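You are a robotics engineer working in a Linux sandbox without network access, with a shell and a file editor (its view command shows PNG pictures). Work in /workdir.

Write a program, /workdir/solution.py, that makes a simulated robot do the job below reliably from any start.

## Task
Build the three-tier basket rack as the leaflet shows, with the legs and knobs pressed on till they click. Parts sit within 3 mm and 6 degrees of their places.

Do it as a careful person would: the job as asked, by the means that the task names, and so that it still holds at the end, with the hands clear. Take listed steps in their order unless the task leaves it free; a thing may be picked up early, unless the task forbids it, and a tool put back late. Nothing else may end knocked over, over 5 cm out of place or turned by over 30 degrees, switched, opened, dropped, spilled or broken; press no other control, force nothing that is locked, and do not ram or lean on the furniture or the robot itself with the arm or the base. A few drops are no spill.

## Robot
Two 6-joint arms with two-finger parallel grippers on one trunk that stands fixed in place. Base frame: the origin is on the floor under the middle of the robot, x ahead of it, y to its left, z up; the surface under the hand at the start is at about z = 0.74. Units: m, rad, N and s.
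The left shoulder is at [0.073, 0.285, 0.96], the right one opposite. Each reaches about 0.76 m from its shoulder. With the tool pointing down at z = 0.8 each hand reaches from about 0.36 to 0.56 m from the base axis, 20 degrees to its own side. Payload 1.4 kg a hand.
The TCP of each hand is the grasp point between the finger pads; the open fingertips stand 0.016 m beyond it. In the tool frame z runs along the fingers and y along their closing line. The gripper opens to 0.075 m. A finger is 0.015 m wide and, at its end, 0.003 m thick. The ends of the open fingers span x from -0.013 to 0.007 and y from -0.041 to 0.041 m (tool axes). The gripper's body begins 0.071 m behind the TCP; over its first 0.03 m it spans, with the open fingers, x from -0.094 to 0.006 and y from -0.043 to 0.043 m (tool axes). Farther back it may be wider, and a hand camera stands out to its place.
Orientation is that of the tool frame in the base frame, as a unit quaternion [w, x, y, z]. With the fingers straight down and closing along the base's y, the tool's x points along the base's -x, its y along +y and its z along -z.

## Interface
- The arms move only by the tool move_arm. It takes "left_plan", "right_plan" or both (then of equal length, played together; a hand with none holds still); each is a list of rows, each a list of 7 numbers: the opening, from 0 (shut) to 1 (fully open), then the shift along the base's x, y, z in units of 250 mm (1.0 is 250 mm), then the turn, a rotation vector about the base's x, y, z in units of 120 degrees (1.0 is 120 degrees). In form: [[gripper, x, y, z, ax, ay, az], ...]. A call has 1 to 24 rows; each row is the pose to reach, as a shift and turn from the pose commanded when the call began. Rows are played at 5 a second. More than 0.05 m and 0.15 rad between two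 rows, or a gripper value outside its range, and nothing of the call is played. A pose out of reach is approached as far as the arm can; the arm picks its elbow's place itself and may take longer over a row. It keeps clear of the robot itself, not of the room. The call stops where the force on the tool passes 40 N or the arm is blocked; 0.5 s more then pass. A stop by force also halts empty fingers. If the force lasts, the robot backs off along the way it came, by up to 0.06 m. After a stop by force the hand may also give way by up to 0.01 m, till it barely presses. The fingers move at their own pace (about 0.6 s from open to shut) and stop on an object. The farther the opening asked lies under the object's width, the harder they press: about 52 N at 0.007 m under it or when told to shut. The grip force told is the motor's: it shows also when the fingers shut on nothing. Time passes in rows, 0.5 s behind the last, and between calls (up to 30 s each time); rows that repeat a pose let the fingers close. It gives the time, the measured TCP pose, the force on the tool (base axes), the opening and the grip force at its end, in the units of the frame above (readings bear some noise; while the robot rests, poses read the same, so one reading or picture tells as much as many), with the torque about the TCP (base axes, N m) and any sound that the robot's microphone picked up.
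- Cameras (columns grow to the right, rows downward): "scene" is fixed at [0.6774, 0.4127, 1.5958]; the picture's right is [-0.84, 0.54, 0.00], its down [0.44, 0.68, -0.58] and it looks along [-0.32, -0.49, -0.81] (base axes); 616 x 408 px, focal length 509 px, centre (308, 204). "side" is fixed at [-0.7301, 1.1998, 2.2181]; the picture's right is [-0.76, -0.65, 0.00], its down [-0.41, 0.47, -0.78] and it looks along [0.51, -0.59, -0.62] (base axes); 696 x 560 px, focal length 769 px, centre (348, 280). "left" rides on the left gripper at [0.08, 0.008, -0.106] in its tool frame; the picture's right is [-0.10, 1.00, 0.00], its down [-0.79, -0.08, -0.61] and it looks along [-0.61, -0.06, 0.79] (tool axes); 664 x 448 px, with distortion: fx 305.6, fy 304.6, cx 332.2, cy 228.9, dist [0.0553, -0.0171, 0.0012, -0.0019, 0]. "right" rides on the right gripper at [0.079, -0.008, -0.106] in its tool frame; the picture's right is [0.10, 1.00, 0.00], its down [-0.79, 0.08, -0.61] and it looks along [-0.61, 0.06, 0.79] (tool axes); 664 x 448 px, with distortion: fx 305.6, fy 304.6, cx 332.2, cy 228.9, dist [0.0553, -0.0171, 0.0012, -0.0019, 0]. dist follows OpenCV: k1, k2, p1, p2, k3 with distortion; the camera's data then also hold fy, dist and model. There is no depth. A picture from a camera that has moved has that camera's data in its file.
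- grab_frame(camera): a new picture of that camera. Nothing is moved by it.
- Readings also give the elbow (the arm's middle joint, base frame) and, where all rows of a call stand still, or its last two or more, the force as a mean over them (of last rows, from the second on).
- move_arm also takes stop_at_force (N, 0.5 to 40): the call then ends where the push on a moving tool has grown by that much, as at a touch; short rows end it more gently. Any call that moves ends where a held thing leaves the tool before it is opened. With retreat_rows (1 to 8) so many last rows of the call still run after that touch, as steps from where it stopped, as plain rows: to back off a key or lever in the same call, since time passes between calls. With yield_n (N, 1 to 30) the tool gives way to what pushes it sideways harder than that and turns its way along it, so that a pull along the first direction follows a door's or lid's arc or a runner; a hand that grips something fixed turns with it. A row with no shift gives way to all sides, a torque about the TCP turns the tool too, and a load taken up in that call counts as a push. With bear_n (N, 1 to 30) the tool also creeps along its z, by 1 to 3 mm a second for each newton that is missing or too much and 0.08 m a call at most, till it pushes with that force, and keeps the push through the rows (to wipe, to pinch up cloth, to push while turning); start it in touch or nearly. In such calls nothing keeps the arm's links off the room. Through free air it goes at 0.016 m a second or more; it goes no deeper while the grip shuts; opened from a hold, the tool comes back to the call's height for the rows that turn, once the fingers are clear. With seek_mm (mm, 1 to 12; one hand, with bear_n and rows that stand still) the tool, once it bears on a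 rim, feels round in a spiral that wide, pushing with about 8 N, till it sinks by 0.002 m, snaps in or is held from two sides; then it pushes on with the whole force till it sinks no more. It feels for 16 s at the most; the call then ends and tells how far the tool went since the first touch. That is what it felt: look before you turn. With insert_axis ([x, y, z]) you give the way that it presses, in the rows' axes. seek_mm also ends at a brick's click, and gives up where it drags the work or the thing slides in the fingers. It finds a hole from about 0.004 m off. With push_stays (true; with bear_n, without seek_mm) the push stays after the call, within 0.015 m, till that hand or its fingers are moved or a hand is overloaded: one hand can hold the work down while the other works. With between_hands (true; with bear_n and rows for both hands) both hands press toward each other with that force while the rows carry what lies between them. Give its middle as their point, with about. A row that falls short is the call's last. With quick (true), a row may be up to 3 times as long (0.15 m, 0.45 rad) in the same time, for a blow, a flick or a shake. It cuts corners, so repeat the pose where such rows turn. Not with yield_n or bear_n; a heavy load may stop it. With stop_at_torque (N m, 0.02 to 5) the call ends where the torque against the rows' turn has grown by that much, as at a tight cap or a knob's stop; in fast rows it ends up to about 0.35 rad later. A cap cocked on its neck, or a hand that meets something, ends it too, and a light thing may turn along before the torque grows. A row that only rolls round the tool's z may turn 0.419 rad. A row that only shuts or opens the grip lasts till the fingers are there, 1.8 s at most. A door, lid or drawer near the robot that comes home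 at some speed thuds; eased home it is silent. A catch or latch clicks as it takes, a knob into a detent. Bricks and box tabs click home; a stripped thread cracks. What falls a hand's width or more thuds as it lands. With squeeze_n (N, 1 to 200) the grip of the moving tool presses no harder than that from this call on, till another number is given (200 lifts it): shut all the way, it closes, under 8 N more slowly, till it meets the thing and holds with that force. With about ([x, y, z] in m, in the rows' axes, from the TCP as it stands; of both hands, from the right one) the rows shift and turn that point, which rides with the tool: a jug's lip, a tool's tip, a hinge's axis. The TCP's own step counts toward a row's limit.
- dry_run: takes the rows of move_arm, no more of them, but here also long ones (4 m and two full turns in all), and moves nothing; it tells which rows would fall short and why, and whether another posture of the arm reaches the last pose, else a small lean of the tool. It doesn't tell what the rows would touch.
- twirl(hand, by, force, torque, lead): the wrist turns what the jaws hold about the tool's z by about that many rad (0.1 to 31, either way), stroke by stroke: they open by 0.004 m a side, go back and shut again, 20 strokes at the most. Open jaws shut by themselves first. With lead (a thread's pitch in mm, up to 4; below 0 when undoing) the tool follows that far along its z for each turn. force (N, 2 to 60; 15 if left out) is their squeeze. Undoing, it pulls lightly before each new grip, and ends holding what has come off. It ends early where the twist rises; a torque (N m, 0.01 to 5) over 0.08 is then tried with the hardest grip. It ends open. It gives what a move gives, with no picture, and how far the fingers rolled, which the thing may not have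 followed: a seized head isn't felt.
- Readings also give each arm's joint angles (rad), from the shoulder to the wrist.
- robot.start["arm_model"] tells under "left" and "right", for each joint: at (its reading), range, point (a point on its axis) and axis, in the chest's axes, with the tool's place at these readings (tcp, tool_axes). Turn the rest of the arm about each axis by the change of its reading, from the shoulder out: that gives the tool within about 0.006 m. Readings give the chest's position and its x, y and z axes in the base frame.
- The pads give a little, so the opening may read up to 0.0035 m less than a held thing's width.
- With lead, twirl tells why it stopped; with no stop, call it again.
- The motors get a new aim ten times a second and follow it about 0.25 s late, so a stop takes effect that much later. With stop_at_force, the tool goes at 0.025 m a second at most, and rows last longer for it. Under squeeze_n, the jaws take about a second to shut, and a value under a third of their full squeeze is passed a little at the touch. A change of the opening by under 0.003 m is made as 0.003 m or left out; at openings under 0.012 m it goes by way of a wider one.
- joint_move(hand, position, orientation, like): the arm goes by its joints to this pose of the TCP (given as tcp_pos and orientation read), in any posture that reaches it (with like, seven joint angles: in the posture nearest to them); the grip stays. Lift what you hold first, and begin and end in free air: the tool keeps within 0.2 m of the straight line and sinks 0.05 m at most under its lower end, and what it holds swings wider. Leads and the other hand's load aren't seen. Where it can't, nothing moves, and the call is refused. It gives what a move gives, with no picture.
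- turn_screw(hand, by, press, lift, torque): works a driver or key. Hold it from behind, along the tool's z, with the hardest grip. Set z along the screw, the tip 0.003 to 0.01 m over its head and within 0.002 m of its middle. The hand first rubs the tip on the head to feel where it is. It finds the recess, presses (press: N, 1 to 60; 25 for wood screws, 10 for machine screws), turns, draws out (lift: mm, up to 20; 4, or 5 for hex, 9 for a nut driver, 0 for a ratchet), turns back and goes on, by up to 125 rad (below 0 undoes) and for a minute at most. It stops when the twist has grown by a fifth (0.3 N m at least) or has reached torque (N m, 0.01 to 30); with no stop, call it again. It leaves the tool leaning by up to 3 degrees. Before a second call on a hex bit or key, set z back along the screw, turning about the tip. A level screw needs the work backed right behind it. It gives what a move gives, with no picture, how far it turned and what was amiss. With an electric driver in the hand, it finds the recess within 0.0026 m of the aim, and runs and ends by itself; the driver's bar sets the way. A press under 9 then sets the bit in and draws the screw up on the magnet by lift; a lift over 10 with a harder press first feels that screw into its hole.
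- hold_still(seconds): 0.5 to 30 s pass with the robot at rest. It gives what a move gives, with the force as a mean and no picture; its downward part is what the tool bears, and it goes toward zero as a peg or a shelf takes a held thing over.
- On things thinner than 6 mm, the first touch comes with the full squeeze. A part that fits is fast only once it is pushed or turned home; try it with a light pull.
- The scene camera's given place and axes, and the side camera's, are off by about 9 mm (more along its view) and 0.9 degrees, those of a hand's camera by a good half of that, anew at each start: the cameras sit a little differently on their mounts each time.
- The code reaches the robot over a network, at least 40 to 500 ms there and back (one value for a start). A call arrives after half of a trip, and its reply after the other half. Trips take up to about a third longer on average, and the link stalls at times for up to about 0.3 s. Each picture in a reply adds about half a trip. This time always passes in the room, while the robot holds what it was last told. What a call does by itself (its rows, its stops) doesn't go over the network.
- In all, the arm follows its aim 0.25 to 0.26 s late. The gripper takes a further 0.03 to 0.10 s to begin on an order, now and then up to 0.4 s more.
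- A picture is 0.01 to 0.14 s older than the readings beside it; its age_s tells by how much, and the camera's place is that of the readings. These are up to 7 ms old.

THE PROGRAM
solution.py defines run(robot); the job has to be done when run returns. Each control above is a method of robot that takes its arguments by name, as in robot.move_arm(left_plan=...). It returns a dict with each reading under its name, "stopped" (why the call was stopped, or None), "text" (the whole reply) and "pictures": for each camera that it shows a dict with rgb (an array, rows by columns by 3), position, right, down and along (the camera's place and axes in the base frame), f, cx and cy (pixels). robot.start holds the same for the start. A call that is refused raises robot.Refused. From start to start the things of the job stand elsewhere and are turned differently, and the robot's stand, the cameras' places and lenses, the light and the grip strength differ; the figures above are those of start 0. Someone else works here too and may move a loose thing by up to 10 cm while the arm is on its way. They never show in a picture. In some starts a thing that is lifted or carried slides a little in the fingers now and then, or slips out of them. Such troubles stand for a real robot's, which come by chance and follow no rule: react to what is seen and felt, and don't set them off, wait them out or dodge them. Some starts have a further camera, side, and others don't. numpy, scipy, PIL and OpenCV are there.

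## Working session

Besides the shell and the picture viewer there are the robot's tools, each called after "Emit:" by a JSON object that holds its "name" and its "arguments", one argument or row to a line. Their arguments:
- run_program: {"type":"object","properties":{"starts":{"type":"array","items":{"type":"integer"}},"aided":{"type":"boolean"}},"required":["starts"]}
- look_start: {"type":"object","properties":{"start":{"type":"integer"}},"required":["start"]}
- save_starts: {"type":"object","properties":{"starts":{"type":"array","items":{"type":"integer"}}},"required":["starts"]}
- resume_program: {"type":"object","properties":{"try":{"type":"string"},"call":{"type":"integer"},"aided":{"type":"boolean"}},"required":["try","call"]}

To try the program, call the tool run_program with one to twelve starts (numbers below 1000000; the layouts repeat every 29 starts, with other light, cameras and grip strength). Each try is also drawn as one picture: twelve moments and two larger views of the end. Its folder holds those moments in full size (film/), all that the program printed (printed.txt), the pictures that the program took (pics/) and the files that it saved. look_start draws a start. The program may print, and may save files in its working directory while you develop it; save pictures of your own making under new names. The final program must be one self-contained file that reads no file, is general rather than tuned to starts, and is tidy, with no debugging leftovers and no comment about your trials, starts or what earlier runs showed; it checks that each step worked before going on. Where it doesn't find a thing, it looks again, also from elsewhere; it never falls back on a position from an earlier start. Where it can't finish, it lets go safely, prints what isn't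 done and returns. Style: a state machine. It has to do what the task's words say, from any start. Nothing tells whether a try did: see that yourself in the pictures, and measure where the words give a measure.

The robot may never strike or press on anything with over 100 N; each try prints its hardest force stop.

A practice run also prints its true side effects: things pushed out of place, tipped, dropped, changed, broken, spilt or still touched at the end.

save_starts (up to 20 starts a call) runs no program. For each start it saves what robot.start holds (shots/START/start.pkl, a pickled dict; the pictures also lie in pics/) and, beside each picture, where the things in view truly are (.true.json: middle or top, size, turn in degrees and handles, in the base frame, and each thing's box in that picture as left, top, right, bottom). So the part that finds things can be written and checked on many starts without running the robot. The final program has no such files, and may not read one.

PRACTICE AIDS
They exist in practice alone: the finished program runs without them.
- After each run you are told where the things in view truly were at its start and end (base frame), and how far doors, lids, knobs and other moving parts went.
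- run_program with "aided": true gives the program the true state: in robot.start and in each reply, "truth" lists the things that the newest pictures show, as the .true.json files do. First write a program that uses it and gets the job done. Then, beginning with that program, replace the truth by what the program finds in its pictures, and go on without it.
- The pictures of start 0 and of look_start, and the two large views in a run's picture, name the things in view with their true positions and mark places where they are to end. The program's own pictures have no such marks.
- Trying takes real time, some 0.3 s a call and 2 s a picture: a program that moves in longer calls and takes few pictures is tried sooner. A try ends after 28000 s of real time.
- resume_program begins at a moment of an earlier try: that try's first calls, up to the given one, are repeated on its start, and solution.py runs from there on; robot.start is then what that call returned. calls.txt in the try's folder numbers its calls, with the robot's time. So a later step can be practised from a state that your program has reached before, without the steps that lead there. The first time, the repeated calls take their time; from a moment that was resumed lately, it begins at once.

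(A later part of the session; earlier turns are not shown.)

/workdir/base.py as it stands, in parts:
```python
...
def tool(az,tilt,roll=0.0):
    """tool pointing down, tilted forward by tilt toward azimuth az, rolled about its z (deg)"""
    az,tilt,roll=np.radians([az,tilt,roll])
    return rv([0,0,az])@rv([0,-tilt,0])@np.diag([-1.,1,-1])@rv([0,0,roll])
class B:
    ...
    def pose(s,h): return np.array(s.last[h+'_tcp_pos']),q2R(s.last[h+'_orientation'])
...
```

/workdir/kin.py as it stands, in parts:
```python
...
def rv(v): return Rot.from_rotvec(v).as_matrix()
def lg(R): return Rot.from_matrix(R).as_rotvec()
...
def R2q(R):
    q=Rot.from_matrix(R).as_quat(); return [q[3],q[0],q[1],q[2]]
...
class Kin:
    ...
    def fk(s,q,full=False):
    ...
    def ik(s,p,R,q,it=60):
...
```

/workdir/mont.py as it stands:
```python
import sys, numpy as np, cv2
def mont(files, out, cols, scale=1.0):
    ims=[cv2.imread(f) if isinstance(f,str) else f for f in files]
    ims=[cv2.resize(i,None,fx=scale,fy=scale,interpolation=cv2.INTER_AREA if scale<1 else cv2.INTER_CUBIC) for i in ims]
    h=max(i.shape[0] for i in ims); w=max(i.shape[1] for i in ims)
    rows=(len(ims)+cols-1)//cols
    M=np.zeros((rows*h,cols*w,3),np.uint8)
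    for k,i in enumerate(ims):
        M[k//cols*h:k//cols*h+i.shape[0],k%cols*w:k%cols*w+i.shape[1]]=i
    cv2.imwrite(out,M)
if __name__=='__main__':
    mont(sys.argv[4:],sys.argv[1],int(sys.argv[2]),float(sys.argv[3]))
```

View /workdir/tmp/a.png

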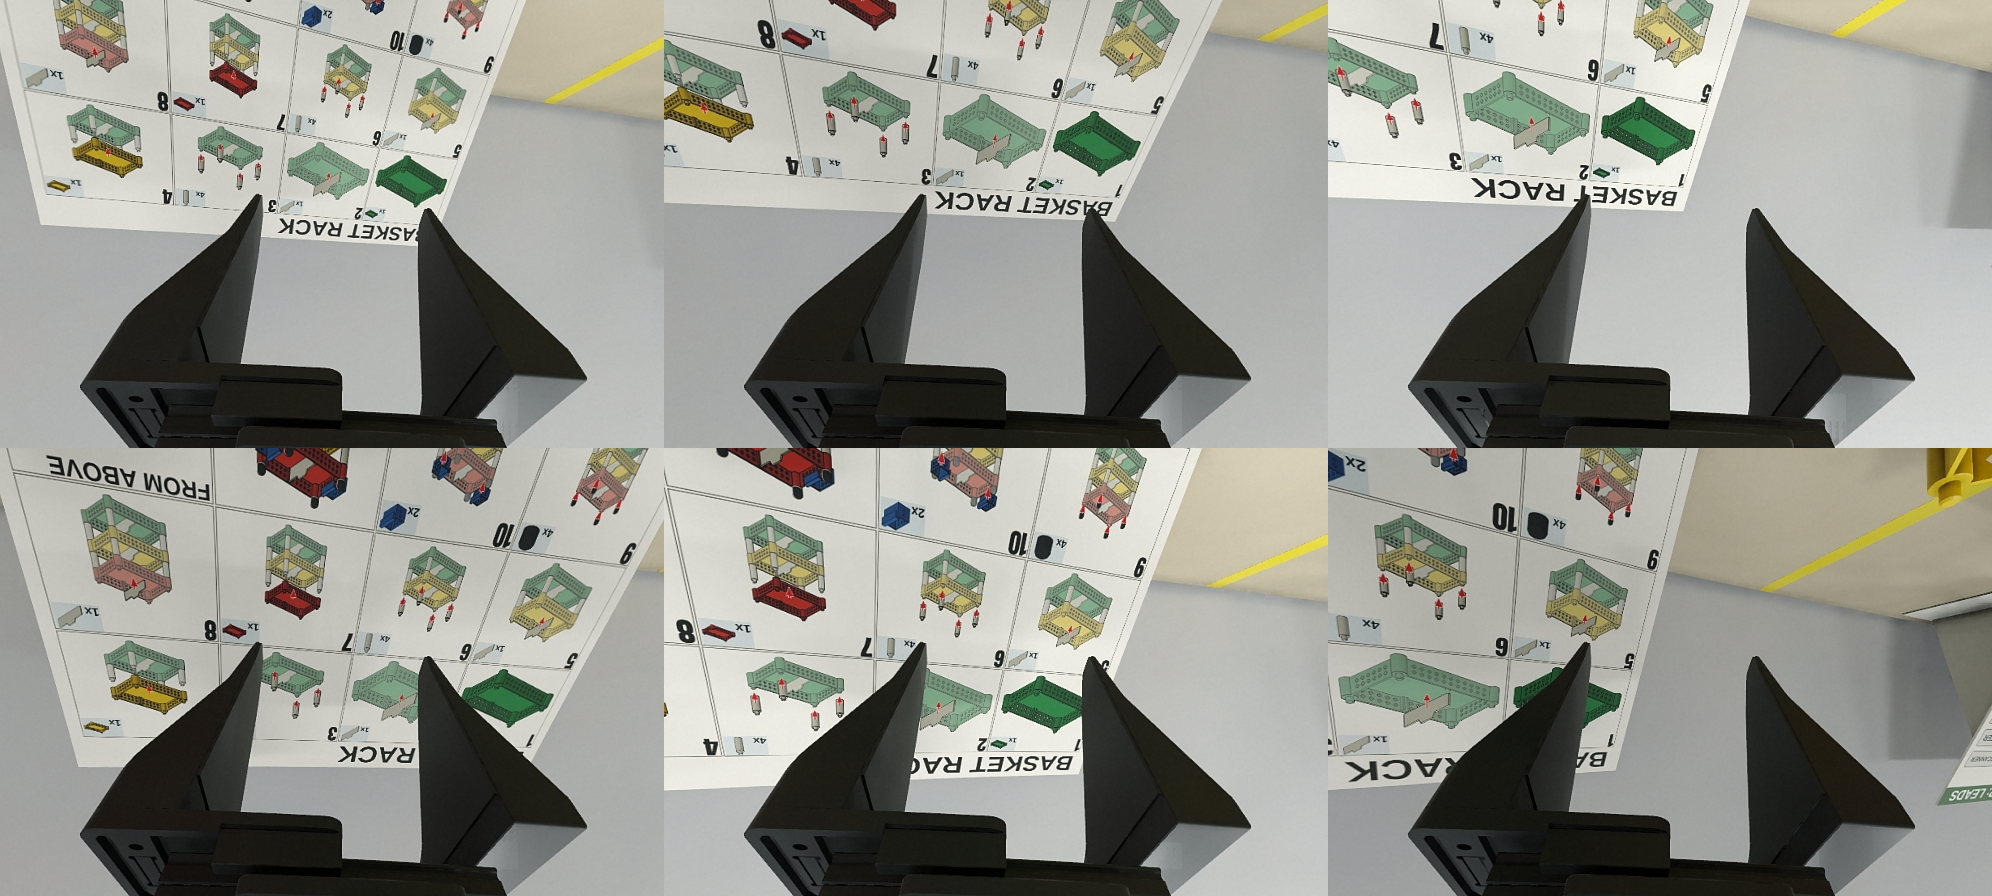

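View /workdir/tmp/b.png

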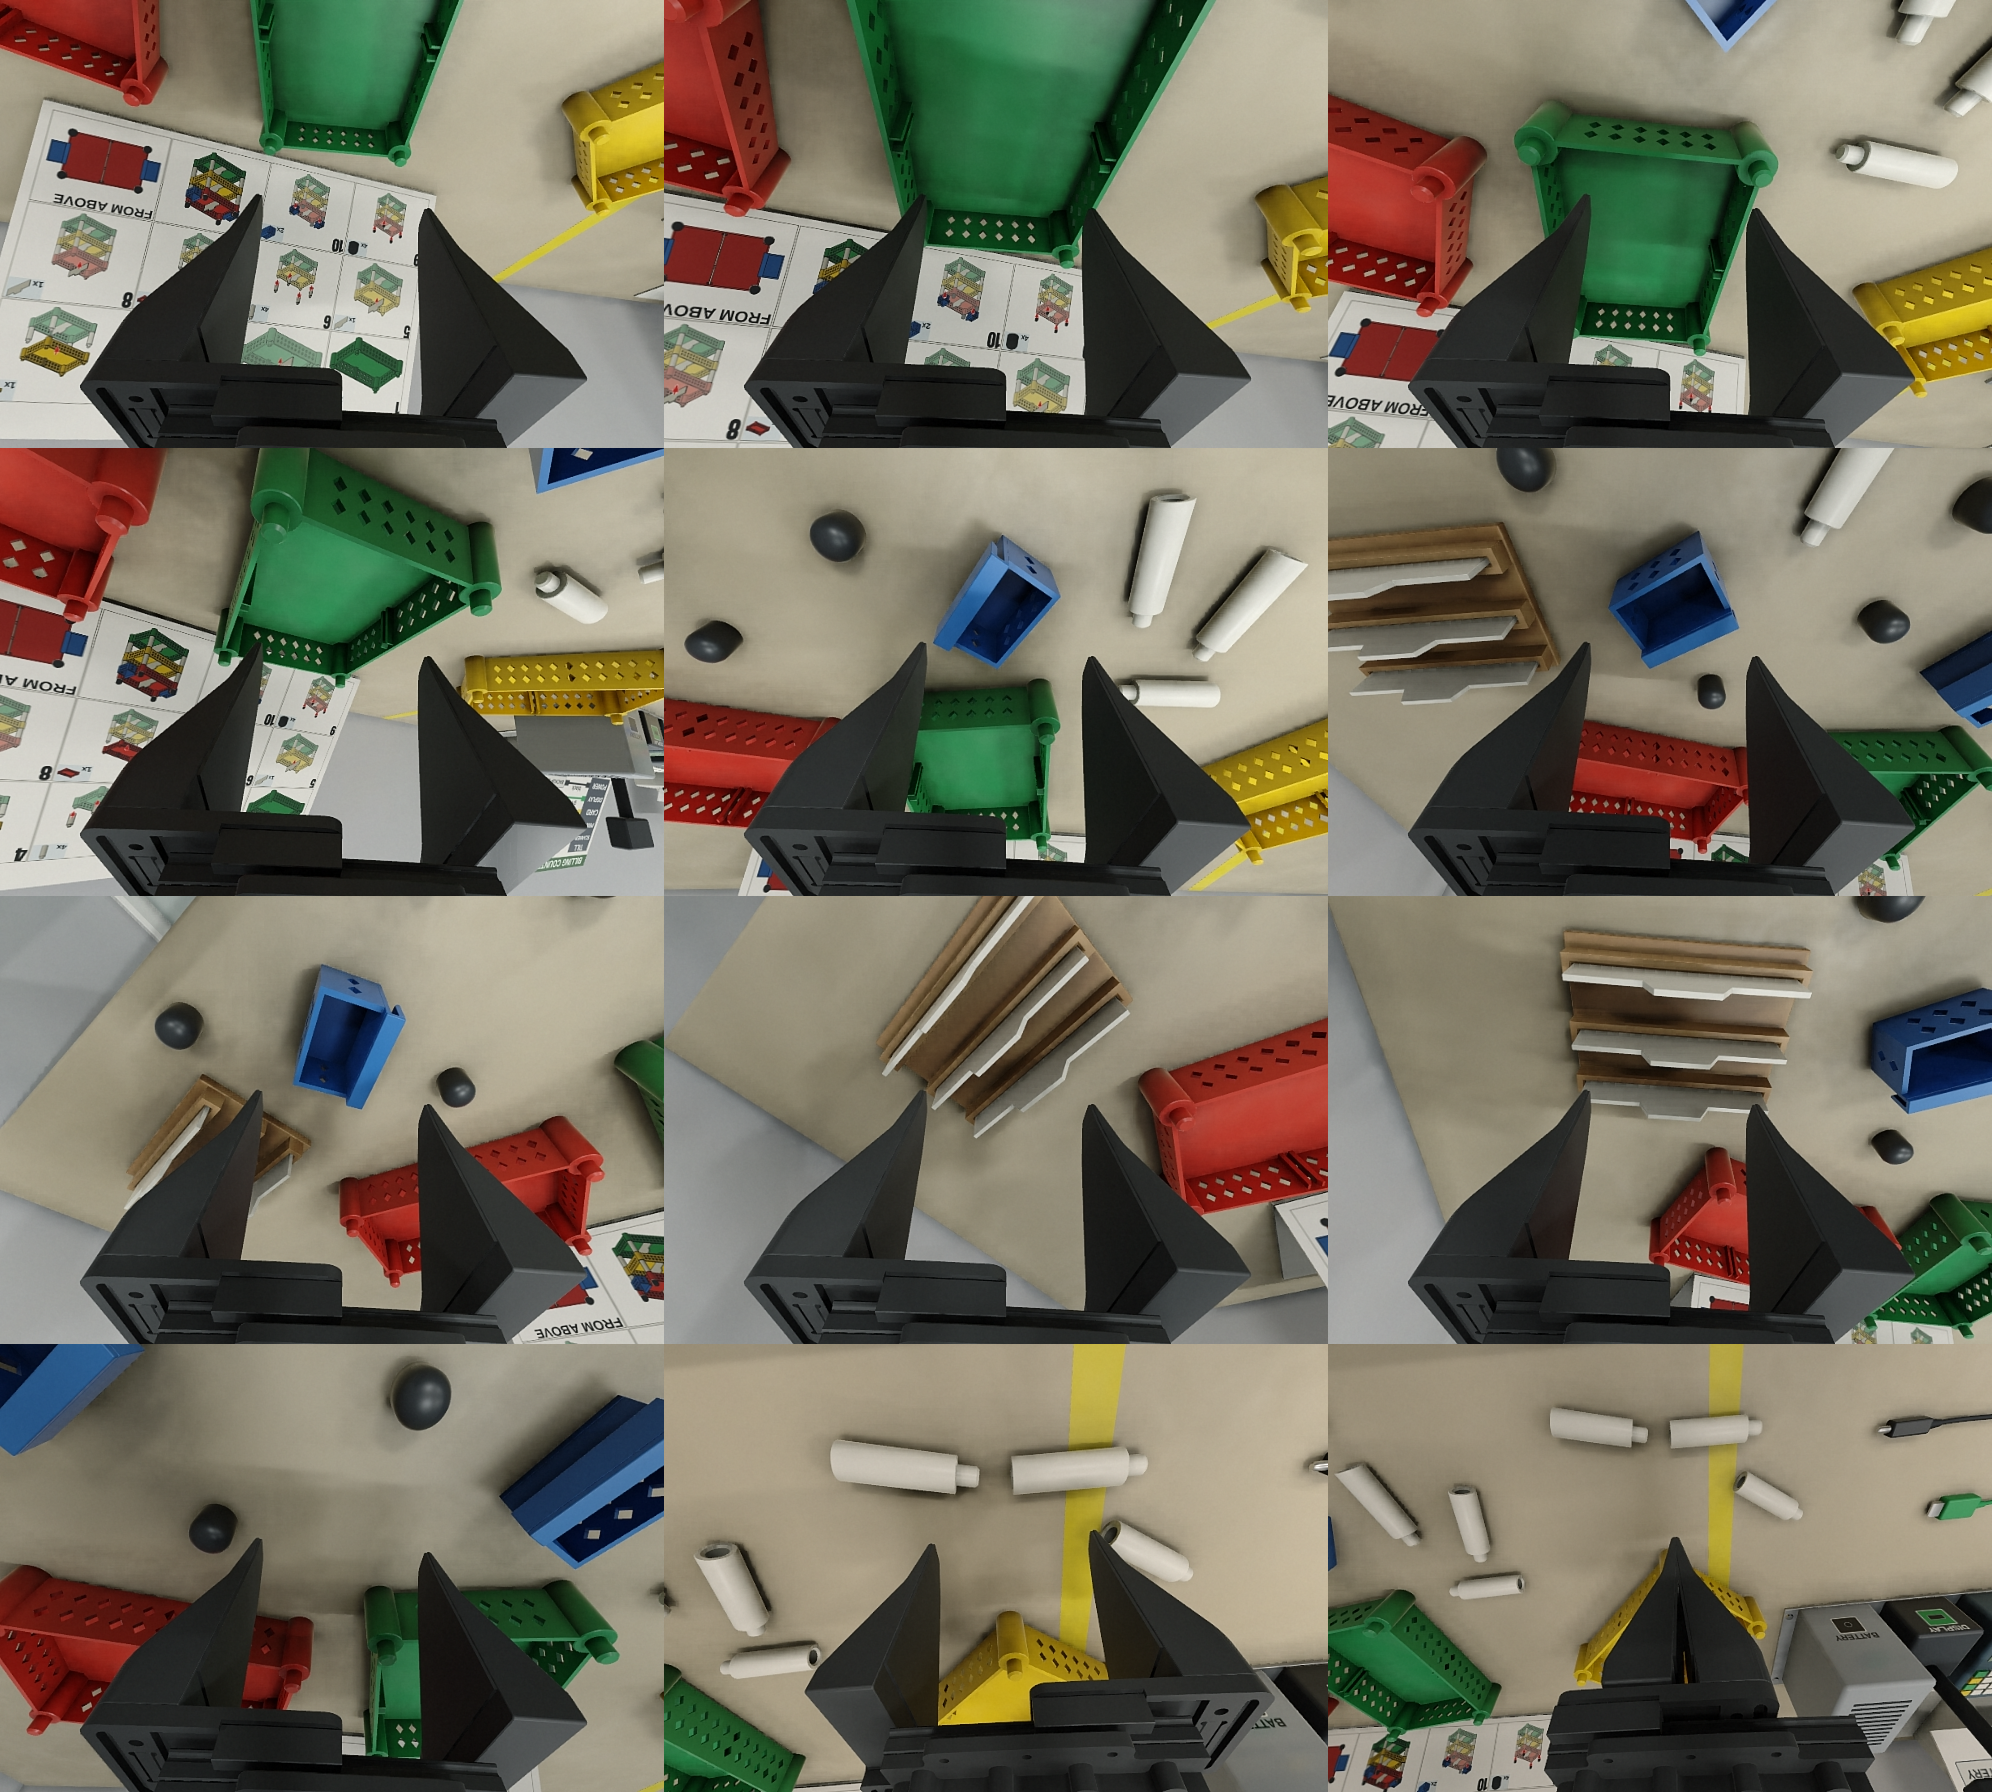

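```bash
cd /workdir/runs/003_start0; python3 - <<'E'
import cv2,sys
sys.path.insert(0,'/workdir')
from mont import mont
def c(f,x0,y0,x1,y1,s,rot=True):
    i=cv2.imread(f)[y0:y1,x0:x1]
    i=cv2.resize(i,None,fx=s,fy=s,interpolation=cv2.INTER_CUBIC)
    return i[::-1,::-1] if rot else i
mont([c('part0.png',30,110,330,250,3),c('leaf1.png',90,50,470,200,2.4),c('part6.png',280,50,480,230,3.5,False),c('part3.png',210,0,510,240,3,False)],'/workdir/tmp/a.png',2)
E
```

```text
(no output)
```

View /workdir/tmp/a.png

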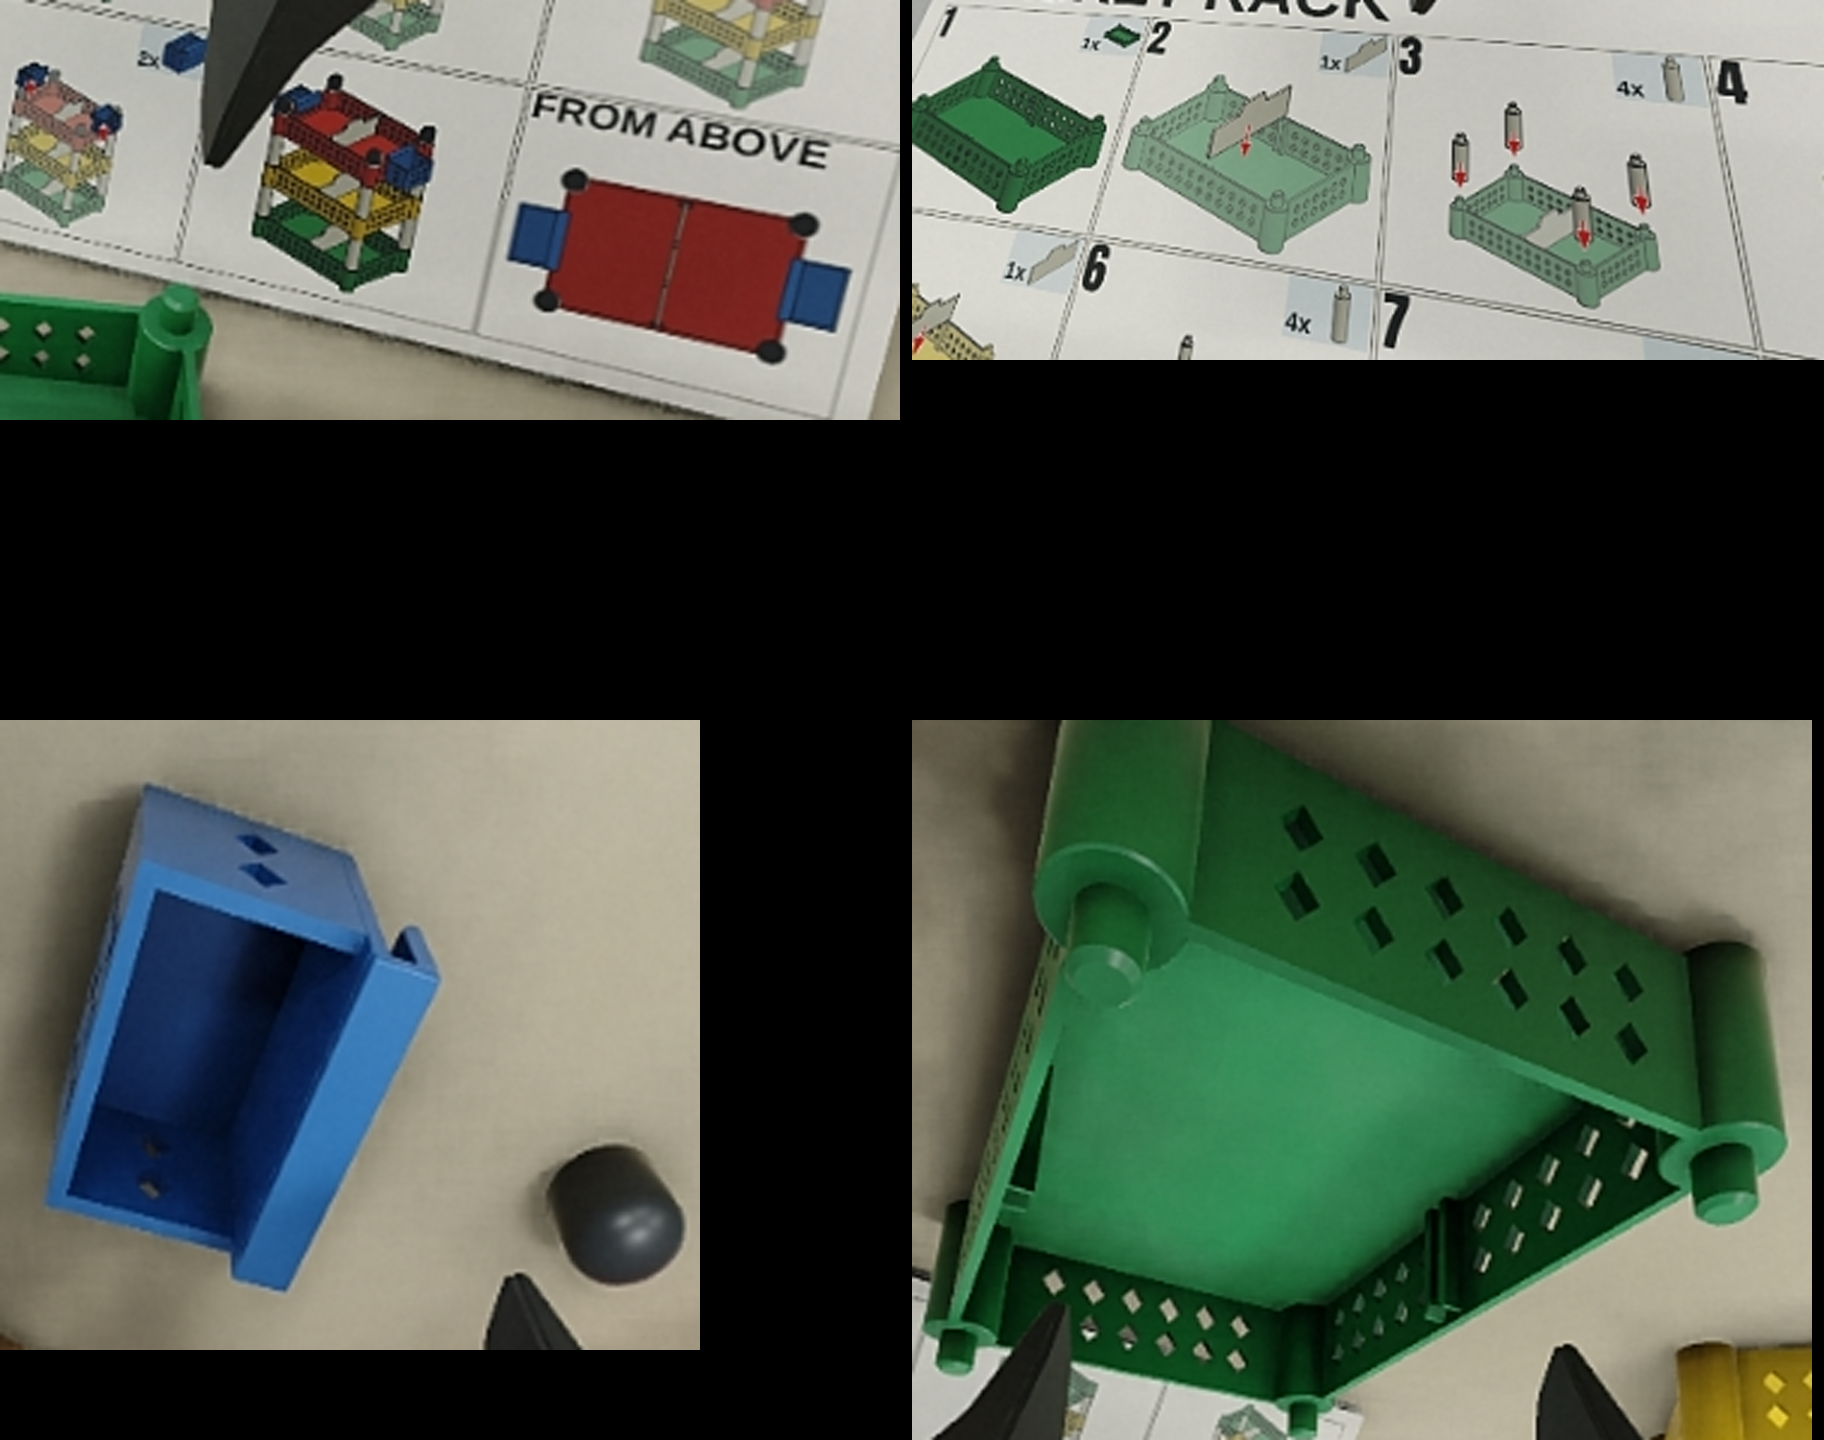

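```bash
cd /workdir; cat > base2.py <<'E'
class C(B):
    """keeps the commanded pose"""
    def __init__(s,robot):
        B.__init__(s,robot); s.cmd={h:s.pose(h) for h in ('left','right')}; s.qc={h:s.q(h) for h in ('left','right')}; s.mv=[]
    def jm(s,h,p,R,like=None):
        kw={}
        if like is not None: kw['like']=[float(x) for x in np.insert(like,2,0)]
        s.last=s.r.joint_move(hand=h,position=[float(x) for x in p],orientation=[float(x) for x in R2q(R)],**kw)
        s.cmd[h]=(np.array(p,float),R); s.qc[h]=s.k[h].ik(np.array(p,float),R,s.q(h))[0]
        s.rec(h,'jm')
    def rec(s,h,tag):
        p1,R1=s.pose(h); qm=s.k[h].ik(p1,R1,s.q(h))[0]
        s.mv.append(dict(h=h,tag=tag,qc=s.qc[h].copy(),q=s.q(h),qm=qm,cmd=s.cmd[h],read={k:v for k,v in s.last.items() if k not in('pictures','truth','text')}))
        print(h,tag,'t',s.last['time'],'qc',s.qc[h],'q-qc mrad',np.round((s.q(h)-s.qc[h])*1000,1),'dp',np.round((p1-s.cmd[h][0])*1000,1),s.last['stopped'],s.last[h+'_force'])
    def path(s,h,poses,g=None,tag='',**kw):
        if g is not None: s.g[h]=g
        for i in range(0,len(poses),24):
            p0,R0=s.cmd[h]
            rows=[[float(x) for x in [s.g[h],*((p-p0)/0.25),*(lg(R@R0.T)/np.radians(120))]] for p,R in poses[i:i+24]]
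            s.last=s.r.move_arm(**{h+'_plan':rows},**kw)
            s.cmd[h]=poses[i:i+24][-1]
        s.qc[h]=s.k[h].ik(*s.cmd[h],s.q(h))[0]
        s.rec(h,tag)
    def to(s,h,p,R,g=None,hold=0,step=0.04,astep=0.12,tag='to',**kw):
        p0,R0=s.cmd[h]; d=np.array(p)-p0; w=lg(R@R0.T)
        n=max(1,int(np.ceil(max(np.linalg.norm(d)/step,np.linalg.norm(w)/astep))))
        s.path(h,[(p0+d*min(1,(i+1)/n),rv(w*min(1,(i+1)/n))@R0) for i in range(n+hold)],g,tag,**kw)
    def toq(s,h,q,**kw): s.to(h,*s.k[h].fk(q),**kw)
E
cat > e2.py <<'E'
def run(robot):
    b=C(robot); h='right'
    b.to('left',[0.3,0.35,0.98],tool(0,10))
    b.to(h,*b.cmd[h],tag='still')
    b.to(h,[0.42,-0.15,0.92],tool(20,30))
    b.jm(h,[0.42,-0.2,0.92],tool(20,30))
    q=b.qc[h].copy()
    for sgn,n in ((1,8),(-1,14),(1,7)):
        for i in range(n):
            q=q+sgn*np.array([.004,.004,.004,.008,.008,.008]); b.toq(h,q,tag='step')
    b.last=robot.hold_still(seconds=5); b.rec(h,'held')
    rng=np.random.default_rng(0)
    for k in range(3):
        q=q+rng.normal(size=6)*0.05
        b.toq(h,q,tag='big')
        b.last=robot.hold_still(seconds=2); b.rec(h,'held')
        A=np.array([.02,.02,.025,.04,.04,.04])
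        b.path(h,[b.k[h].fk(q+A*(1-i/12)*(-1)**(i//2)) for i in range(13)],tag='dither')
    pickle.dump(b.mv,open('mv.pkl','wb'))
E
cat kin.py base.py base2.py e2.py > solution.py
```

```text
(no output)
```

Emit:
{"name": "run_program", "arguments": {
  "starts": [1,2,3,4]
}}

```text
start 1: the program crashed; ended at 50 s after 37 calls; force stops 0; side effects: none; picture: runs/004_start1/film.png
truly, at the start (base frame, m): rack basket middle [0.508, -0.19, 0.767], turned -91.0 degrees; basket divider middle [0.368, -0.484, 0.771], turned -101.0 degrees; rack basket middle [0.638, 0.073, 0.767], turned 96.0 degrees; basket divider middle [0.403, -0.491, 0.771], turned -101.0 degrees; rack basket middle [0.682, -0.556, 0.767], turned -145.0 degrees; basket divider middle [0.439, -0.498, 0.771], turned -101.0 degrees; cutlery cup middle [0.545, -0.378, 0.762], turned -41.0 degrees; cutlery cup middle [0.632, -0.229, 0.762], turned 122.0 degrees; rack leg middle [0.468, 0.213, 0.75], turned -174.0 degrees; rack leg middle [0.643, 0.234, 0.75], turned -107.0 degrees; rack leg middle [0.346, 0.088, 0.75], turned -129.0 degrees; rack leg middle [0.315, -0.049, 0.75], turned 97.0 degrees; rack leg middle [0.382, -0.106, 0.75], turned -166.0 degrees; rack leg middle [0.624, -0.088, 0.75], turned -116.0 degrees; rack leg middle [0.401, 0.018, 0.75], turned -13.0 degrees; rack leg middle [0.475, 0.111, 0.75], turned -29.0 degrees
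truly, at the end (base frame, m): rack basket middle [0.508, -0.19, 0.767], turned -91.0 degrees; basket divider middle [0.368, -0.484, 0.771], turned -101.0 degrees; rack basket middle [0.638, 0.073, 0.767], turned 96.0 degrees; basket divider middle [0.403, -0.491, 0.771], turned -101.0 degrees; rack basket middle [0.682, -0.556, 0.767], turned -145.0 degrees; basket divider middle [0.439, -0.498, 0.771], turned -101.0 degrees; cutlery cup middle [0.545, -0.378, 0.762], turned -41.0 degrees; cutlery cup middle [0.632, -0.229, 0.762], turned 122.0 degrees; rack leg middle [0.468, 0.213, 0.75], turned -174.0 degrees; rack leg middle [0.643, 0.234, 0.75], turned -107.0 degrees; rack leg middle [0.346, 0.088, 0.75], turned -129.0 degrees; rack leg middle [0.315, -0.049, 0.75], turned 97.0 degrees; rack leg middle [0.382, -0.106, 0.75], turned -166.0 degrees; rack leg middle [0.624, -0.088, 0.75], turned -116.0 degrees; rack leg middle [0.401, 0.018, 0.75], turned -13.0 degrees; rack leg middle [0.475, 0.111, 0.75], turned -29.0 degrees
 [ 4.4 12.8 13.7  4.9 10.3  7.6] dp [-5.  -0.4 -9.6] None [-2.0, 0.9, -1.8]
right step t 33.3 qc [ 0.2406  0.0942  1.9663  0.4791  1.4867 -0.1166] q-qc mrad [ 2.4  8.8  9.7 -3.1  2.3  1.6] dp [-2.1  0.1 -6. ] None [-0.9, -0.4, -0.4]
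right step t 34.4 qc [ 0.2446  0.0982  1.9703  0.4871  1.4947 -0.1086] q-qc mrad [-0.6  4.8  5.7 -9.1 -5.7 -3.4] dp [ 0.6  0.6 -2.5] None [-0.5, -0.4, -1.7]
right step t 35.5 qc [ 0.2486  0.1022  1.9744  0.495   1.5026 -0.1006] q-qc mrad [-0.6  0.8  1.6 -3.  -3.6 -4.4] dp [ 0.5  0.2 -0.1] None [-0.3, 0.5, -0.6]
right step t 36.6 qc [ 0.2526  0.1062  1.9783  0.5031  1.5107 -0.0926] q-qc mrad [-2.6 -3.2 -2.3 -4.1 -7.7 -8.4] dp [1.9 0.2 2.6] None [-0.8, -0.3, 0.0]
right step t 37.8 qc [ 0.2566  0.1102  1.9823  0.5111  1.5187 -0.0846] q-qc mrad [-5.6 -7.2 -6.3 -5.1 -8.7 -8.4] dp [ 3.7 -0.   5.1] None [0.8, -0.1, 0.7]
right step t 38.9 qc [ 0.2606  0.1142  1.9863  0.5191  1.5267 -0.0766] q-qc mrad [ -7.6  -8.2  -5.3  -1.1 -15.7 -10.4] dp [2.4 0.1 4.9] None [-2.3, -2.7, 0.4]
right step t 40.0 qc [ 0.2646  0.1182  1.9903  0.5271  1.5347 -0.0686] q-qc mrad [ -2.6 -12.2  -7.3  -7.1  -7.7  -6.4] dp [4.3 0.9 7.6] None [1.5, -0.3, 1.3]
right held t 45.9 qc [ 0.2646  0.1182  1.9903  0.5271  1.5347 -0.0686] q-qc mrad [ -2.6 -12.2  -6.3  -7.1  -7.7  -6.4] dp [4.2 0.9 7.1] None [0.7, -0.4, 1.3]
right big t 47.0 qc [ 0.2709  0.1116  2.0224  0.5323  1.5079 -0.0505] q-qc mrad [ -1.9  -5.6 -15.4  -1.3   3.1  -8.5] dp [ 5.6 -0.5  6.7] None [3.0, -0.7, 1.9]
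right held t 49.8 qc [ 0.2709  0.1116  2.0224  0.5323  1.5079 -0.0505] q-qc mrad [ -1.9  -5.6 -13.4  -1.3   3.1  -8.5] dp [ 5.1 -0.6  5.9] None [1.0, -0.3, 1.4]
Traceback (most recent call last):
  File "solution.py", line 112, in run
    b.path(h,[b.k[h].fk(q+A*(1-i/12)*(-1)**(i//2)) for i in range(13)],tag='dither')
    ~~~~~~^^^^^^^^^^^^^^^^^^^^^^^^^^^^^^^^^^^^^^^^^^^^^^^^^^^^^^^^^^^^^^^^^^^^^^^^^^
  File "solution.py", line 86, in path
    s.last=s.r.move_arm(**{h+'_plan':rows},**kw)
           ~~~~~~~~~~~~^^^^^^^^^^^^^^^^^^^^^^^^^
Refused: row 3 steps farther than a row can; nothing moved

start 2: the program crashed; ended at 39 s after 37 calls; force stops 0; side effects: none; picture: runs/004_start2/film.png
truly, at the start (base frame, m): rack basket middle [0.457, -0.136, 0.767], turned 88.0 degrees; basket divider middle [0.345, -0.47, 0.771], turned -82.0 degrees; rack basket middle [0.512, 0.221, 0.767], turned 94.0 degrees; basket divider middle [0.381, -0.464, 0.771], turned -82.0 degrees; rack basket middle [0.643, -0.442, 0.767], turned 49.0 degrees; basket divider middle [0.417, -0.459, 0.771], turned -82.0 degrees; cutlery cup middle [0.463, 0.047, 0.762], turned 32.0 degrees; cutlery cup middle [0.316, -0.223, 0.762], turned 80.0 degrees; rack leg middle [0.291, 0.3, 0.75], turned -146.0 degrees; rack leg middle [0.325, 0.192, 0.75], turned 83.0 degrees; rack leg middle [0.324, -0.042, 0.75], turned -29.0 degrees; rack leg middle [0.342, 0.094, 0.75], turned 143.0 degrees; rack leg middle [0.442, 0.391, 0.75], turned 96.0 degrees; rack leg middle [0.253, 0.183, 0.75], turned -140.0 degrees; rack leg middle [0.326, -0.118, 0.75], turned 150.0 degrees; rack leg middle [0.638, -0.135, 0.75], turned 3.0 degrees
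truly, at the end (base frame, m): rack basket middle [0.457, -0.136, 0.767], turned 88.0 degrees; basket divider middle [0.345, -0.47, 0.771], turned -82.0 degrees; rack basket middle [0.512, 0.221, 0.767], turned 94.0 degrees; basket divider middle [0.381, -0.464, 0.771], turned -82.0 degrees; rack basket middle [0.643, -0.442, 0.767], turned 49.0 degrees; basket divider middle [0.417, -0.459, 0.771], turned -82.0 degrees; cutlery cup middle [0.463, 0.047, 0.762], turned 32.0 degrees; cutlery cup middle [0.316, -0.223, 0.762], turned 80.0 degrees; rack leg middle [0.291, 0.3, 0.75], turned -146.0 degrees; rack leg middle [0.325, 0.192, 0.75], turned 83.0 degrees; rack leg middle [0.324, -0.042, 0.75], turned -29.0 degrees; rack leg middle [0.342, 0.094, 0.75], turned 143.0 degrees; rack leg middle [0.442, 0.391, 0.75], turned 96.0 degrees; rack leg middle [0.253, 0.183, 0.75], turned -140.0 degrees; rack leg middle [0.326, -0.118, 0.75], turned 150.0 degrees; rack leg middle [0.638, -0.135, 0.75], turned 3.0 degrees
  6.3  5.6] dp [ -6.3  -1.6 -10.5] None [-0.6, 1.1, -2.5]
right step t 25.1 qc [ 0.2407  0.0943  1.967   0.4783  1.4867 -0.1166] q-qc mrad [ 2.3  8.7  3.   3.7  0.3 -2.4] dp [-2.3  0.3 -5. ] None [-3.1, -0.7, -2.9]
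right step t 25.9 qc [ 0.2446  0.0983  1.9711  0.4862  1.4947 -0.1087] q-qc mrad [-1.6  4.7 -1.1 -4.2 -5.7 -3.3] dp [ 0.6  0.6 -1.4] None [0.5, -0.2, -0.7]
right step t 26.7 qc [ 0.2487  0.1023  1.975   0.4943  1.5027 -0.1006] q-qc mrad [ -4.7   0.7  -3.  -12.3  -6.7  -5.4] dp [3.6 0.4 1.8] None [0.5, -1.1, 1.3]
right step t 27.5 qc [ 0.2527  0.1063  1.979   0.5023  1.5107 -0.0926] q-qc mrad [-4.7 -3.3 -7.  -5.3 -9.7 -6.4] dp [ 2.7 -0.   3.3] None [-2.1, -1.0, -0.2]
right step t 28.3 qc [ 0.2567  0.1103  1.983   0.5103  1.5187 -0.0846] q-qc mrad [ -5.7  -5.3  -9.   -2.3 -10.7  -8.4] dp [3.2 0.4 5. ] None [-4.2, -1.1, -0.9]
right step t 29.1 qc [ 0.2607  0.1143  1.987   0.5183  1.5267 -0.0766] q-qc mrad [ -3.7  -6.3 -10.   -5.3  -2.7  -5.4] dp [ 4.5 -0.2  6.1] None [0.7, -0.7, 0.7]
right step t 30.0 qc [ 0.2647  0.1183  1.991   0.5263  1.5347 -0.0686] q-qc mrad [ -7.7 -10.3  -8.   -8.3 -10.7  -4.4] dp [ 4.9 -0.   6.7] None [-2.9, -1.9, -0.8]
right held t 35.6 qc [ 0.2647  0.1183  1.991   0.5263  1.5347 -0.0686] q-qc mrad [ -7.7 -10.3  -7.   -8.3 -10.7  -4.4] dp [4.6 0.1 6.5] None [-0.7, -0.6, 0.8]
right big t 36.4 qc [ 0.2709  0.1117  2.0231  0.5315  1.5079 -0.0506] q-qc mrad [ -6.9  -3.7 -14.1  -2.5   5.1 -10.4] dp [ 6.3 -2.2  6. ] None [-0.6, 0.0, -0.6]
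right held t 39.0 qc [ 0.2709  0.1117  2.0231  0.5315  1.5079 -0.0506] q-qc mrad [ -5.9  -3.7 -14.1  -2.5   5.1  -8.4] dp [ 6.  -1.8  5.7] None [0.5, 0.2, 1.0]
Traceback (most recent call last):
  File "solution.py", line 112, in run
    b.path(h,[b.k[h].fk(q+A*(1-i/12)*(-1)**(i//2)) for i in range(13)],tag='dither')
    ~~~~~~^^^^^^^^^^^^^^^^^^^^^^^^^^^^^^^^^^^^^^^^^^^^^^^^^^^^^^^^^^^^^^^^^^^^^^^^^^
  File "solution.py", line 86, in path
    s.last=s.r.move_arm(**{h+'_plan':rows},**kw)
           ~~~~~~~~~~~~^^^^^^^^^^^^^^^^^^^^^^^^^
Refused: row 3 steps farther than a row can; nothing moved

start 3: the program crashed; ended at 39 s after 37 calls; force stops 0; side effects: none; picture: runs/004_start3/film.png
truly, at the start (base frame, m): rack basket middle [0.439, -0.182, 0.767], turned 77.0 degrees; basket divider middle [0.342, -0.5, 0.771], turned -88.0 degrees; rack basket middle [0.546, 0.152, 0.767], turned -136.0 degrees; basket divider middle [0.378, -0.499, 0.771], turned -88.0 degrees; rack basket middle [0.557, -0.438, 0.767], turned -71.0 degrees; basket divider middle [0.414, -0.497, 0.771], turned -88.0 degrees; cutlery cup middle [0.302, 0.206, 0.762], turned 22.0 degrees; cutlery cup middle [0.295, -0.302, 0.762], turned 146.0 degrees; rack leg middle [0.25, -0.085, 0.75], turned -91.0 degrees; rack leg middle [0.642, -0.139, 0.75], turned -128.0 degrees; rack leg middle [0.238, -0.165, 0.75], turned -167.0 degrees; rack leg middle [0.311, -0.166, 0.75], turned 73.0 degrees; rack leg middle [0.345, 0.072, 0.75], turned 12.0 degrees; rack leg middle [0.353, -0.002, 0.75], turned 159.0 degrees; rack leg middle [0.376, 0.153, 0.75], turned -104.0 degrees; rack leg middle [0.312, -0.091, 0.75], turned 7.0 degrees
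truly, at the end (base frame, m): rack basket middle [0.439, -0.182, 0.767], turned 77.0 degrees; basket divider middle [0.342, -0.5, 0.771], turned -88.0 degrees; rack basket middle [0.546, 0.152, 0.767], turned -136.0 degrees; basket divider middle [0.378, -0.499, 0.771], turned -88.0 degrees; rack basket middle [0.557, -0.438, 0.767], turned -71.0 degrees; basket divider middle [0.414, -0.497, 0.771], turned -88.0 degrees; cutlery cup middle [0.302, 0.206, 0.762], turned 22.0 degrees; cutlery cup middle [0.295, -0.302, 0.762], turned 146.0 degrees; rack leg middle [0.25, -0.085, 0.75], turned -91.0 degrees; rack leg middle [0.642, -0.139, 0.75], turned -128.0 degrees; rack leg middle [0.238, -0.165, 0.75], turned -167.0 degrees; rack leg middle [0.311, -0.166, 0.75], turned 73.0 degrees; rack leg middle [0.345, 0.072, 0.75], turned 12.0 degrees; rack leg middle [0.353, -0.002, 0.75], turned 159.0 degrees; rack leg middle [0.376, 0.153, 0.75], turned -104.0 degrees; rack leg middle [0.312, -0.091, 0.75], turned 7.0 degrees
-qc mrad [ 7.3 15.7 10.7  5.9 12.7  6.4] dp [ -5.   -0.2 -10.7] None [-0.2, 0.3, -1.3]
right step t 25.2 qc [ 0.2397  0.0943  1.9673  0.4781  1.4863 -0.1174] q-qc mrad [ 4.3 10.7  4.7 -2.1  5.7  0.4] dp [-1.9  0.3 -6. ] None [3.8, -0.3, 0.4]
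right step t 26.1 qc [ 0.2437  0.0983  1.9713  0.4861  1.4943 -0.1094] q-qc mrad [ 0.3  6.7  0.7 -8.1 -0.3 -3.6] dp [ 1.1  0.2 -2.5] None [0.8, -0.1, -0.3]
right step t 26.9 qc [ 0.2477  0.1023  1.9753  0.4941  1.5023 -0.1014] q-qc mrad [ -1.7   2.7  -1.3 -14.1  -6.3  -6.6] dp [3.2 0.8 0.8] None [3.9, 0.5, 1.2]
right step t 27.7 qc [ 0.2517  0.1063  1.9793  0.5021  1.5103 -0.0934] q-qc mrad [ -3.7  -1.3  -5.3 -12.1  -9.3 -12.6] dp [4.3 0.3 2.9] None [2.0, -0.1, 0.7]
right step t 28.5 qc [ 0.2557  0.1103  1.9833  0.5101  1.5183 -0.0854] q-qc mrad [ -5.7  -5.3  -4.3 -11.1 -14.3  -8.6] dp [ 3.7 -0.   3.8] None [2.8, -0.4, 1.3]
right step t 29.3 qc [ 0.2597  0.1143  1.9873  0.5181  1.5263 -0.0774] q-qc mrad [-6.7 -8.3 -4.3 -3.1 -9.3 -8.6] dp [ 2.6 -0.8  4. ] None [3.3, -0.8, 1.7]
right step t 30.2 qc [ 0.2637  0.1183  1.9913  0.5261  1.5343 -0.0694] q-qc mrad [-5.7 -6.3 -5.3 -8.1 -9.3 -5.6] dp [ 3.6 -0.   4.5] None [4.2, -1.1, 2.5]
right held t 35.9 qc [ 0.2637  0.1183  1.9913  0.5261  1.5343 -0.0694] q-qc mrad [-5.7 -6.3 -3.3 -8.1 -9.3 -5.6] dp [3.  0.3 3.7] None [0.6, -0.4, 0.6]
right big t 36.7 qc [ 0.27    0.1117  2.0233  0.5313  1.5075 -0.0513] q-qc mrad [ -3.    0.3  -5.3 -11.3   5.5  -6.7] dp [ 4.7 -1.2  2.2] None [1.7, 0.4, 2.0]
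right held t 39.3 qc [ 0.27    0.1117  2.0233  0.5313  1.5075 -0.0513] q-qc mrad [-3.   0.3 -4.3 -9.3  5.5 -4.7] dp [ 4.5 -1.2  2. ] None [1.7, -0.1, 1.0]
Traceback (most recent call last):
  File "solution.py", line 112, in run
    b.path(h,[b.k[h].fk(q+A*(1-i/12)*(-1)**(i//2)) for i in range(13)],tag='dither')
    ~~~~~~^^^^^^^^^^^^^^^^^^^^^^^^^^^^^^^^^^^^^^^^^^^^^^^^^^^^^^^^^^^^^^^^^^^^^^^^^^
  File "solution.py", line 86, in path
    s.last=s.r.move_arm(**{h+'_plan':rows},**kw)
           ~~~~~~~~~~~~^^^^^^^^^^^^^^^^^^^^^^^^^
Refused: row 3 steps farther than a row can; nothing moved

start 4: the program crashed; ended at 37 s after 37 calls; force stops 0; side effects: none; picture: runs/004_start4/film.png
truly, at the start (base frame, m): rack basket middle [0.46, -0.1, 0.767], turned -90.0 degrees; basket divider middle [0.283, -0.438, 0.771], turned -77.0 degrees; rack basket middle [0.573, 0.165, 0.767], turned -72.0 degrees; basket divider middle [0.318, -0.43, 0.771], turned -77.0 degrees; rack basket middle [0.663, -0.413, 0.767], turned 54.0 degrees; basket divider middle [0.354, -0.422, 0.771], turned -77.0 degrees; cutlery cup middle [0.274, -0.048, 0.762], turned -44.0 degrees; cutlery cup middle [0.422, 0.048, 0.762], turned -91.0 degrees; rack leg middle [0.452, 0.322, 0.75], turned 142.0 degrees; rack leg middle [0.368, 0.026, 0.75], turned -102.0 degrees; rack leg middle [0.401, 0.23, 0.75], turned 162.0 degrees; rack leg middle [0.43, 0.132, 0.75], turned 75.0 degrees; rack leg middle [0.329, 0.049, 0.75], turned 64.0 degrees; rack leg middle [0.322, 0.116, 0.75], turned 27.0 degrees; rack leg middle [0.345, -0.123, 0.75], turned -101.0 degrees; rack leg middle [0.263, 0.201, 0.75], turned 28.0 degrees
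truly, at the end (base frame, m): rack basket middle [0.46, -0.1, 0.767], turned -90.0 degrees; basket divider middle [0.283, -0.438, 0.771], turned -77.0 degrees; rack basket middle [0.573, 0.165, 0.767], turned -72.0 degrees; basket divider middle [0.318, -0.43, 0.771], turned -77.0 degrees; rack basket middle [0.663, -0.413, 0.767], turned 54.0 degrees; basket divider middle [0.354, -0.422, 0.771], turned -77.0 degrees; cutlery cup middle [0.274, -0.048, 0.762], turned -44.0 degrees; cutlery cup middle [0.422, 0.048, 0.762], turned -91.0 degrees; rack leg middle [0.452, 0.322, 0.75], turned 142.0 degrees; rack leg middle [0.368, 0.026, 0.75], turned -102.0 degrees; rack leg middle [0.401, 0.23, 0.75], turned 162.0 degrees; rack leg middle [0.43, 0.132, 0.75], turned 75.0 degrees; rack leg middle [0.329, 0.049, 0.75], turned 64.0 degrees; rack leg middle [0.322, 0.116, 0.75], turned 27.0 degrees; rack leg middle [0.345, -0.123, 0.75], turned -101.0 degrees; rack leg middle [0.263, 0.201, 0.75], turned 28.0 degrees
[ 5.1 14.7 13.6 12.  12.8 12.2] dp [ -6.5  -1.4 -11.5] None [0.7, 1.0, -1.1]
right step t 23.1 qc [ 0.2399  0.0953  1.9664  0.478   1.4862 -0.1172] q-qc mrad [1.1 9.7 9.6 4.  4.8 2.2] dp [-3.6 -1.3 -7.3] None [0.7, 0.9, -1.6]
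right step t 23.9 qc [ 0.2439  0.0993  1.9704  0.486   1.4942 -0.1092] q-qc mrad [-2.9  5.7  5.6 -4.  -2.2 -3.8] dp [-0.4 -1.1 -3.7] None [2.1, 0.9, -0.5]
right step t 24.6 qc [ 0.2479  0.1033  1.9744  0.494   1.5022 -0.1012] q-qc mrad [-3.9  1.7  2.6 -7.  -6.2 -8.8] dp [ 1.2 -0.5 -1.4] None [-1.5, -1.2, -0.9]
right step t 25.4 qc [ 0.2519  0.1073  1.9784  0.502   1.5102 -0.0932] q-qc mrad [-3.9 -2.3 -1.4 -6.  -9.2 -7.8] dp [ 1.9 -0.4  1.1] None [-0.4, -1.2, -1.2]
right step t 26.2 qc [ 0.2559  0.1113  1.9824  0.51    1.5182 -0.0852] q-qc mrad [ -7.9  -6.3  -3.4 -13.  -17.2 -13.8] dp [4.1 0.2 4.3] None [0.7, -0.3, 1.7]
right step t 27.1 qc [ 0.2599  0.1153  1.9864  0.518   1.5262 -0.0772] q-qc mrad [ -2.9 -10.3  -0.4 -14.   -6.2  -6.8] dp [4.3 0.7 5. ] None [2.9, -0.5, 1.3]
right step t 27.9 qc [ 0.2639  0.1193  1.9904  0.526   1.5342 -0.0692] q-qc mrad [ -5.9 -13.3   4.6 -15.  -12.2 -12.8] dp [3.  0.2 4.3] None [-1.1, -1.8, -0.1]
right held t 33.4 qc [ 0.2639  0.1193  1.9904  0.526   1.5342 -0.0692] q-qc mrad [ -5.9 -13.3   4.6 -15.  -12.2 -12.8] dp [2.7 0.5 4.1] None [0.7, -0.7, 0.6]
right big t 34.2 qc [ 0.2702  0.1127  2.0224  0.5312  1.5075 -0.0511] q-qc mrad [ -5.2  -7.7   0.6 -14.2   5.5  -4.9] dp [ 4.2 -1.7  3.1] None [4.1, -0.2, 1.8]
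right held t 36.8 qc [ 0.2702  0.1127  2.0224  0.5312  1.5075 -0.0511] q-qc mrad [ -5.2  -7.7   3.6 -13.2   5.5  -4.9] dp [ 3.4 -2.   2. ] None [1.3, -0.7, 1.9]
Traceback (most recent call last):
  File "solution.py", line 112, in run
    b.path(h,[b.k[h].fk(q+A*(1-i/12)*(-1)**(i//2)) for i in range(13)],tag='dither')
    ~~~~~~^^^^^^^^^^^^^^^^^^^^^^^^^^^^^^^^^^^^^^^^^^^^^^^^^^^^^^^^^^^^^^^^^^^^^^^^^^
  File "solution.py", line 86, in path
    s.last=s.r.move_arm(**{h+'_plan':rows},**kw)
           ~~~~~~~~~~~~^^^^^^^^^^^^^^^^^^^^^^^^^
Refused: row 3 steps farther than a row can; nothing moved
```

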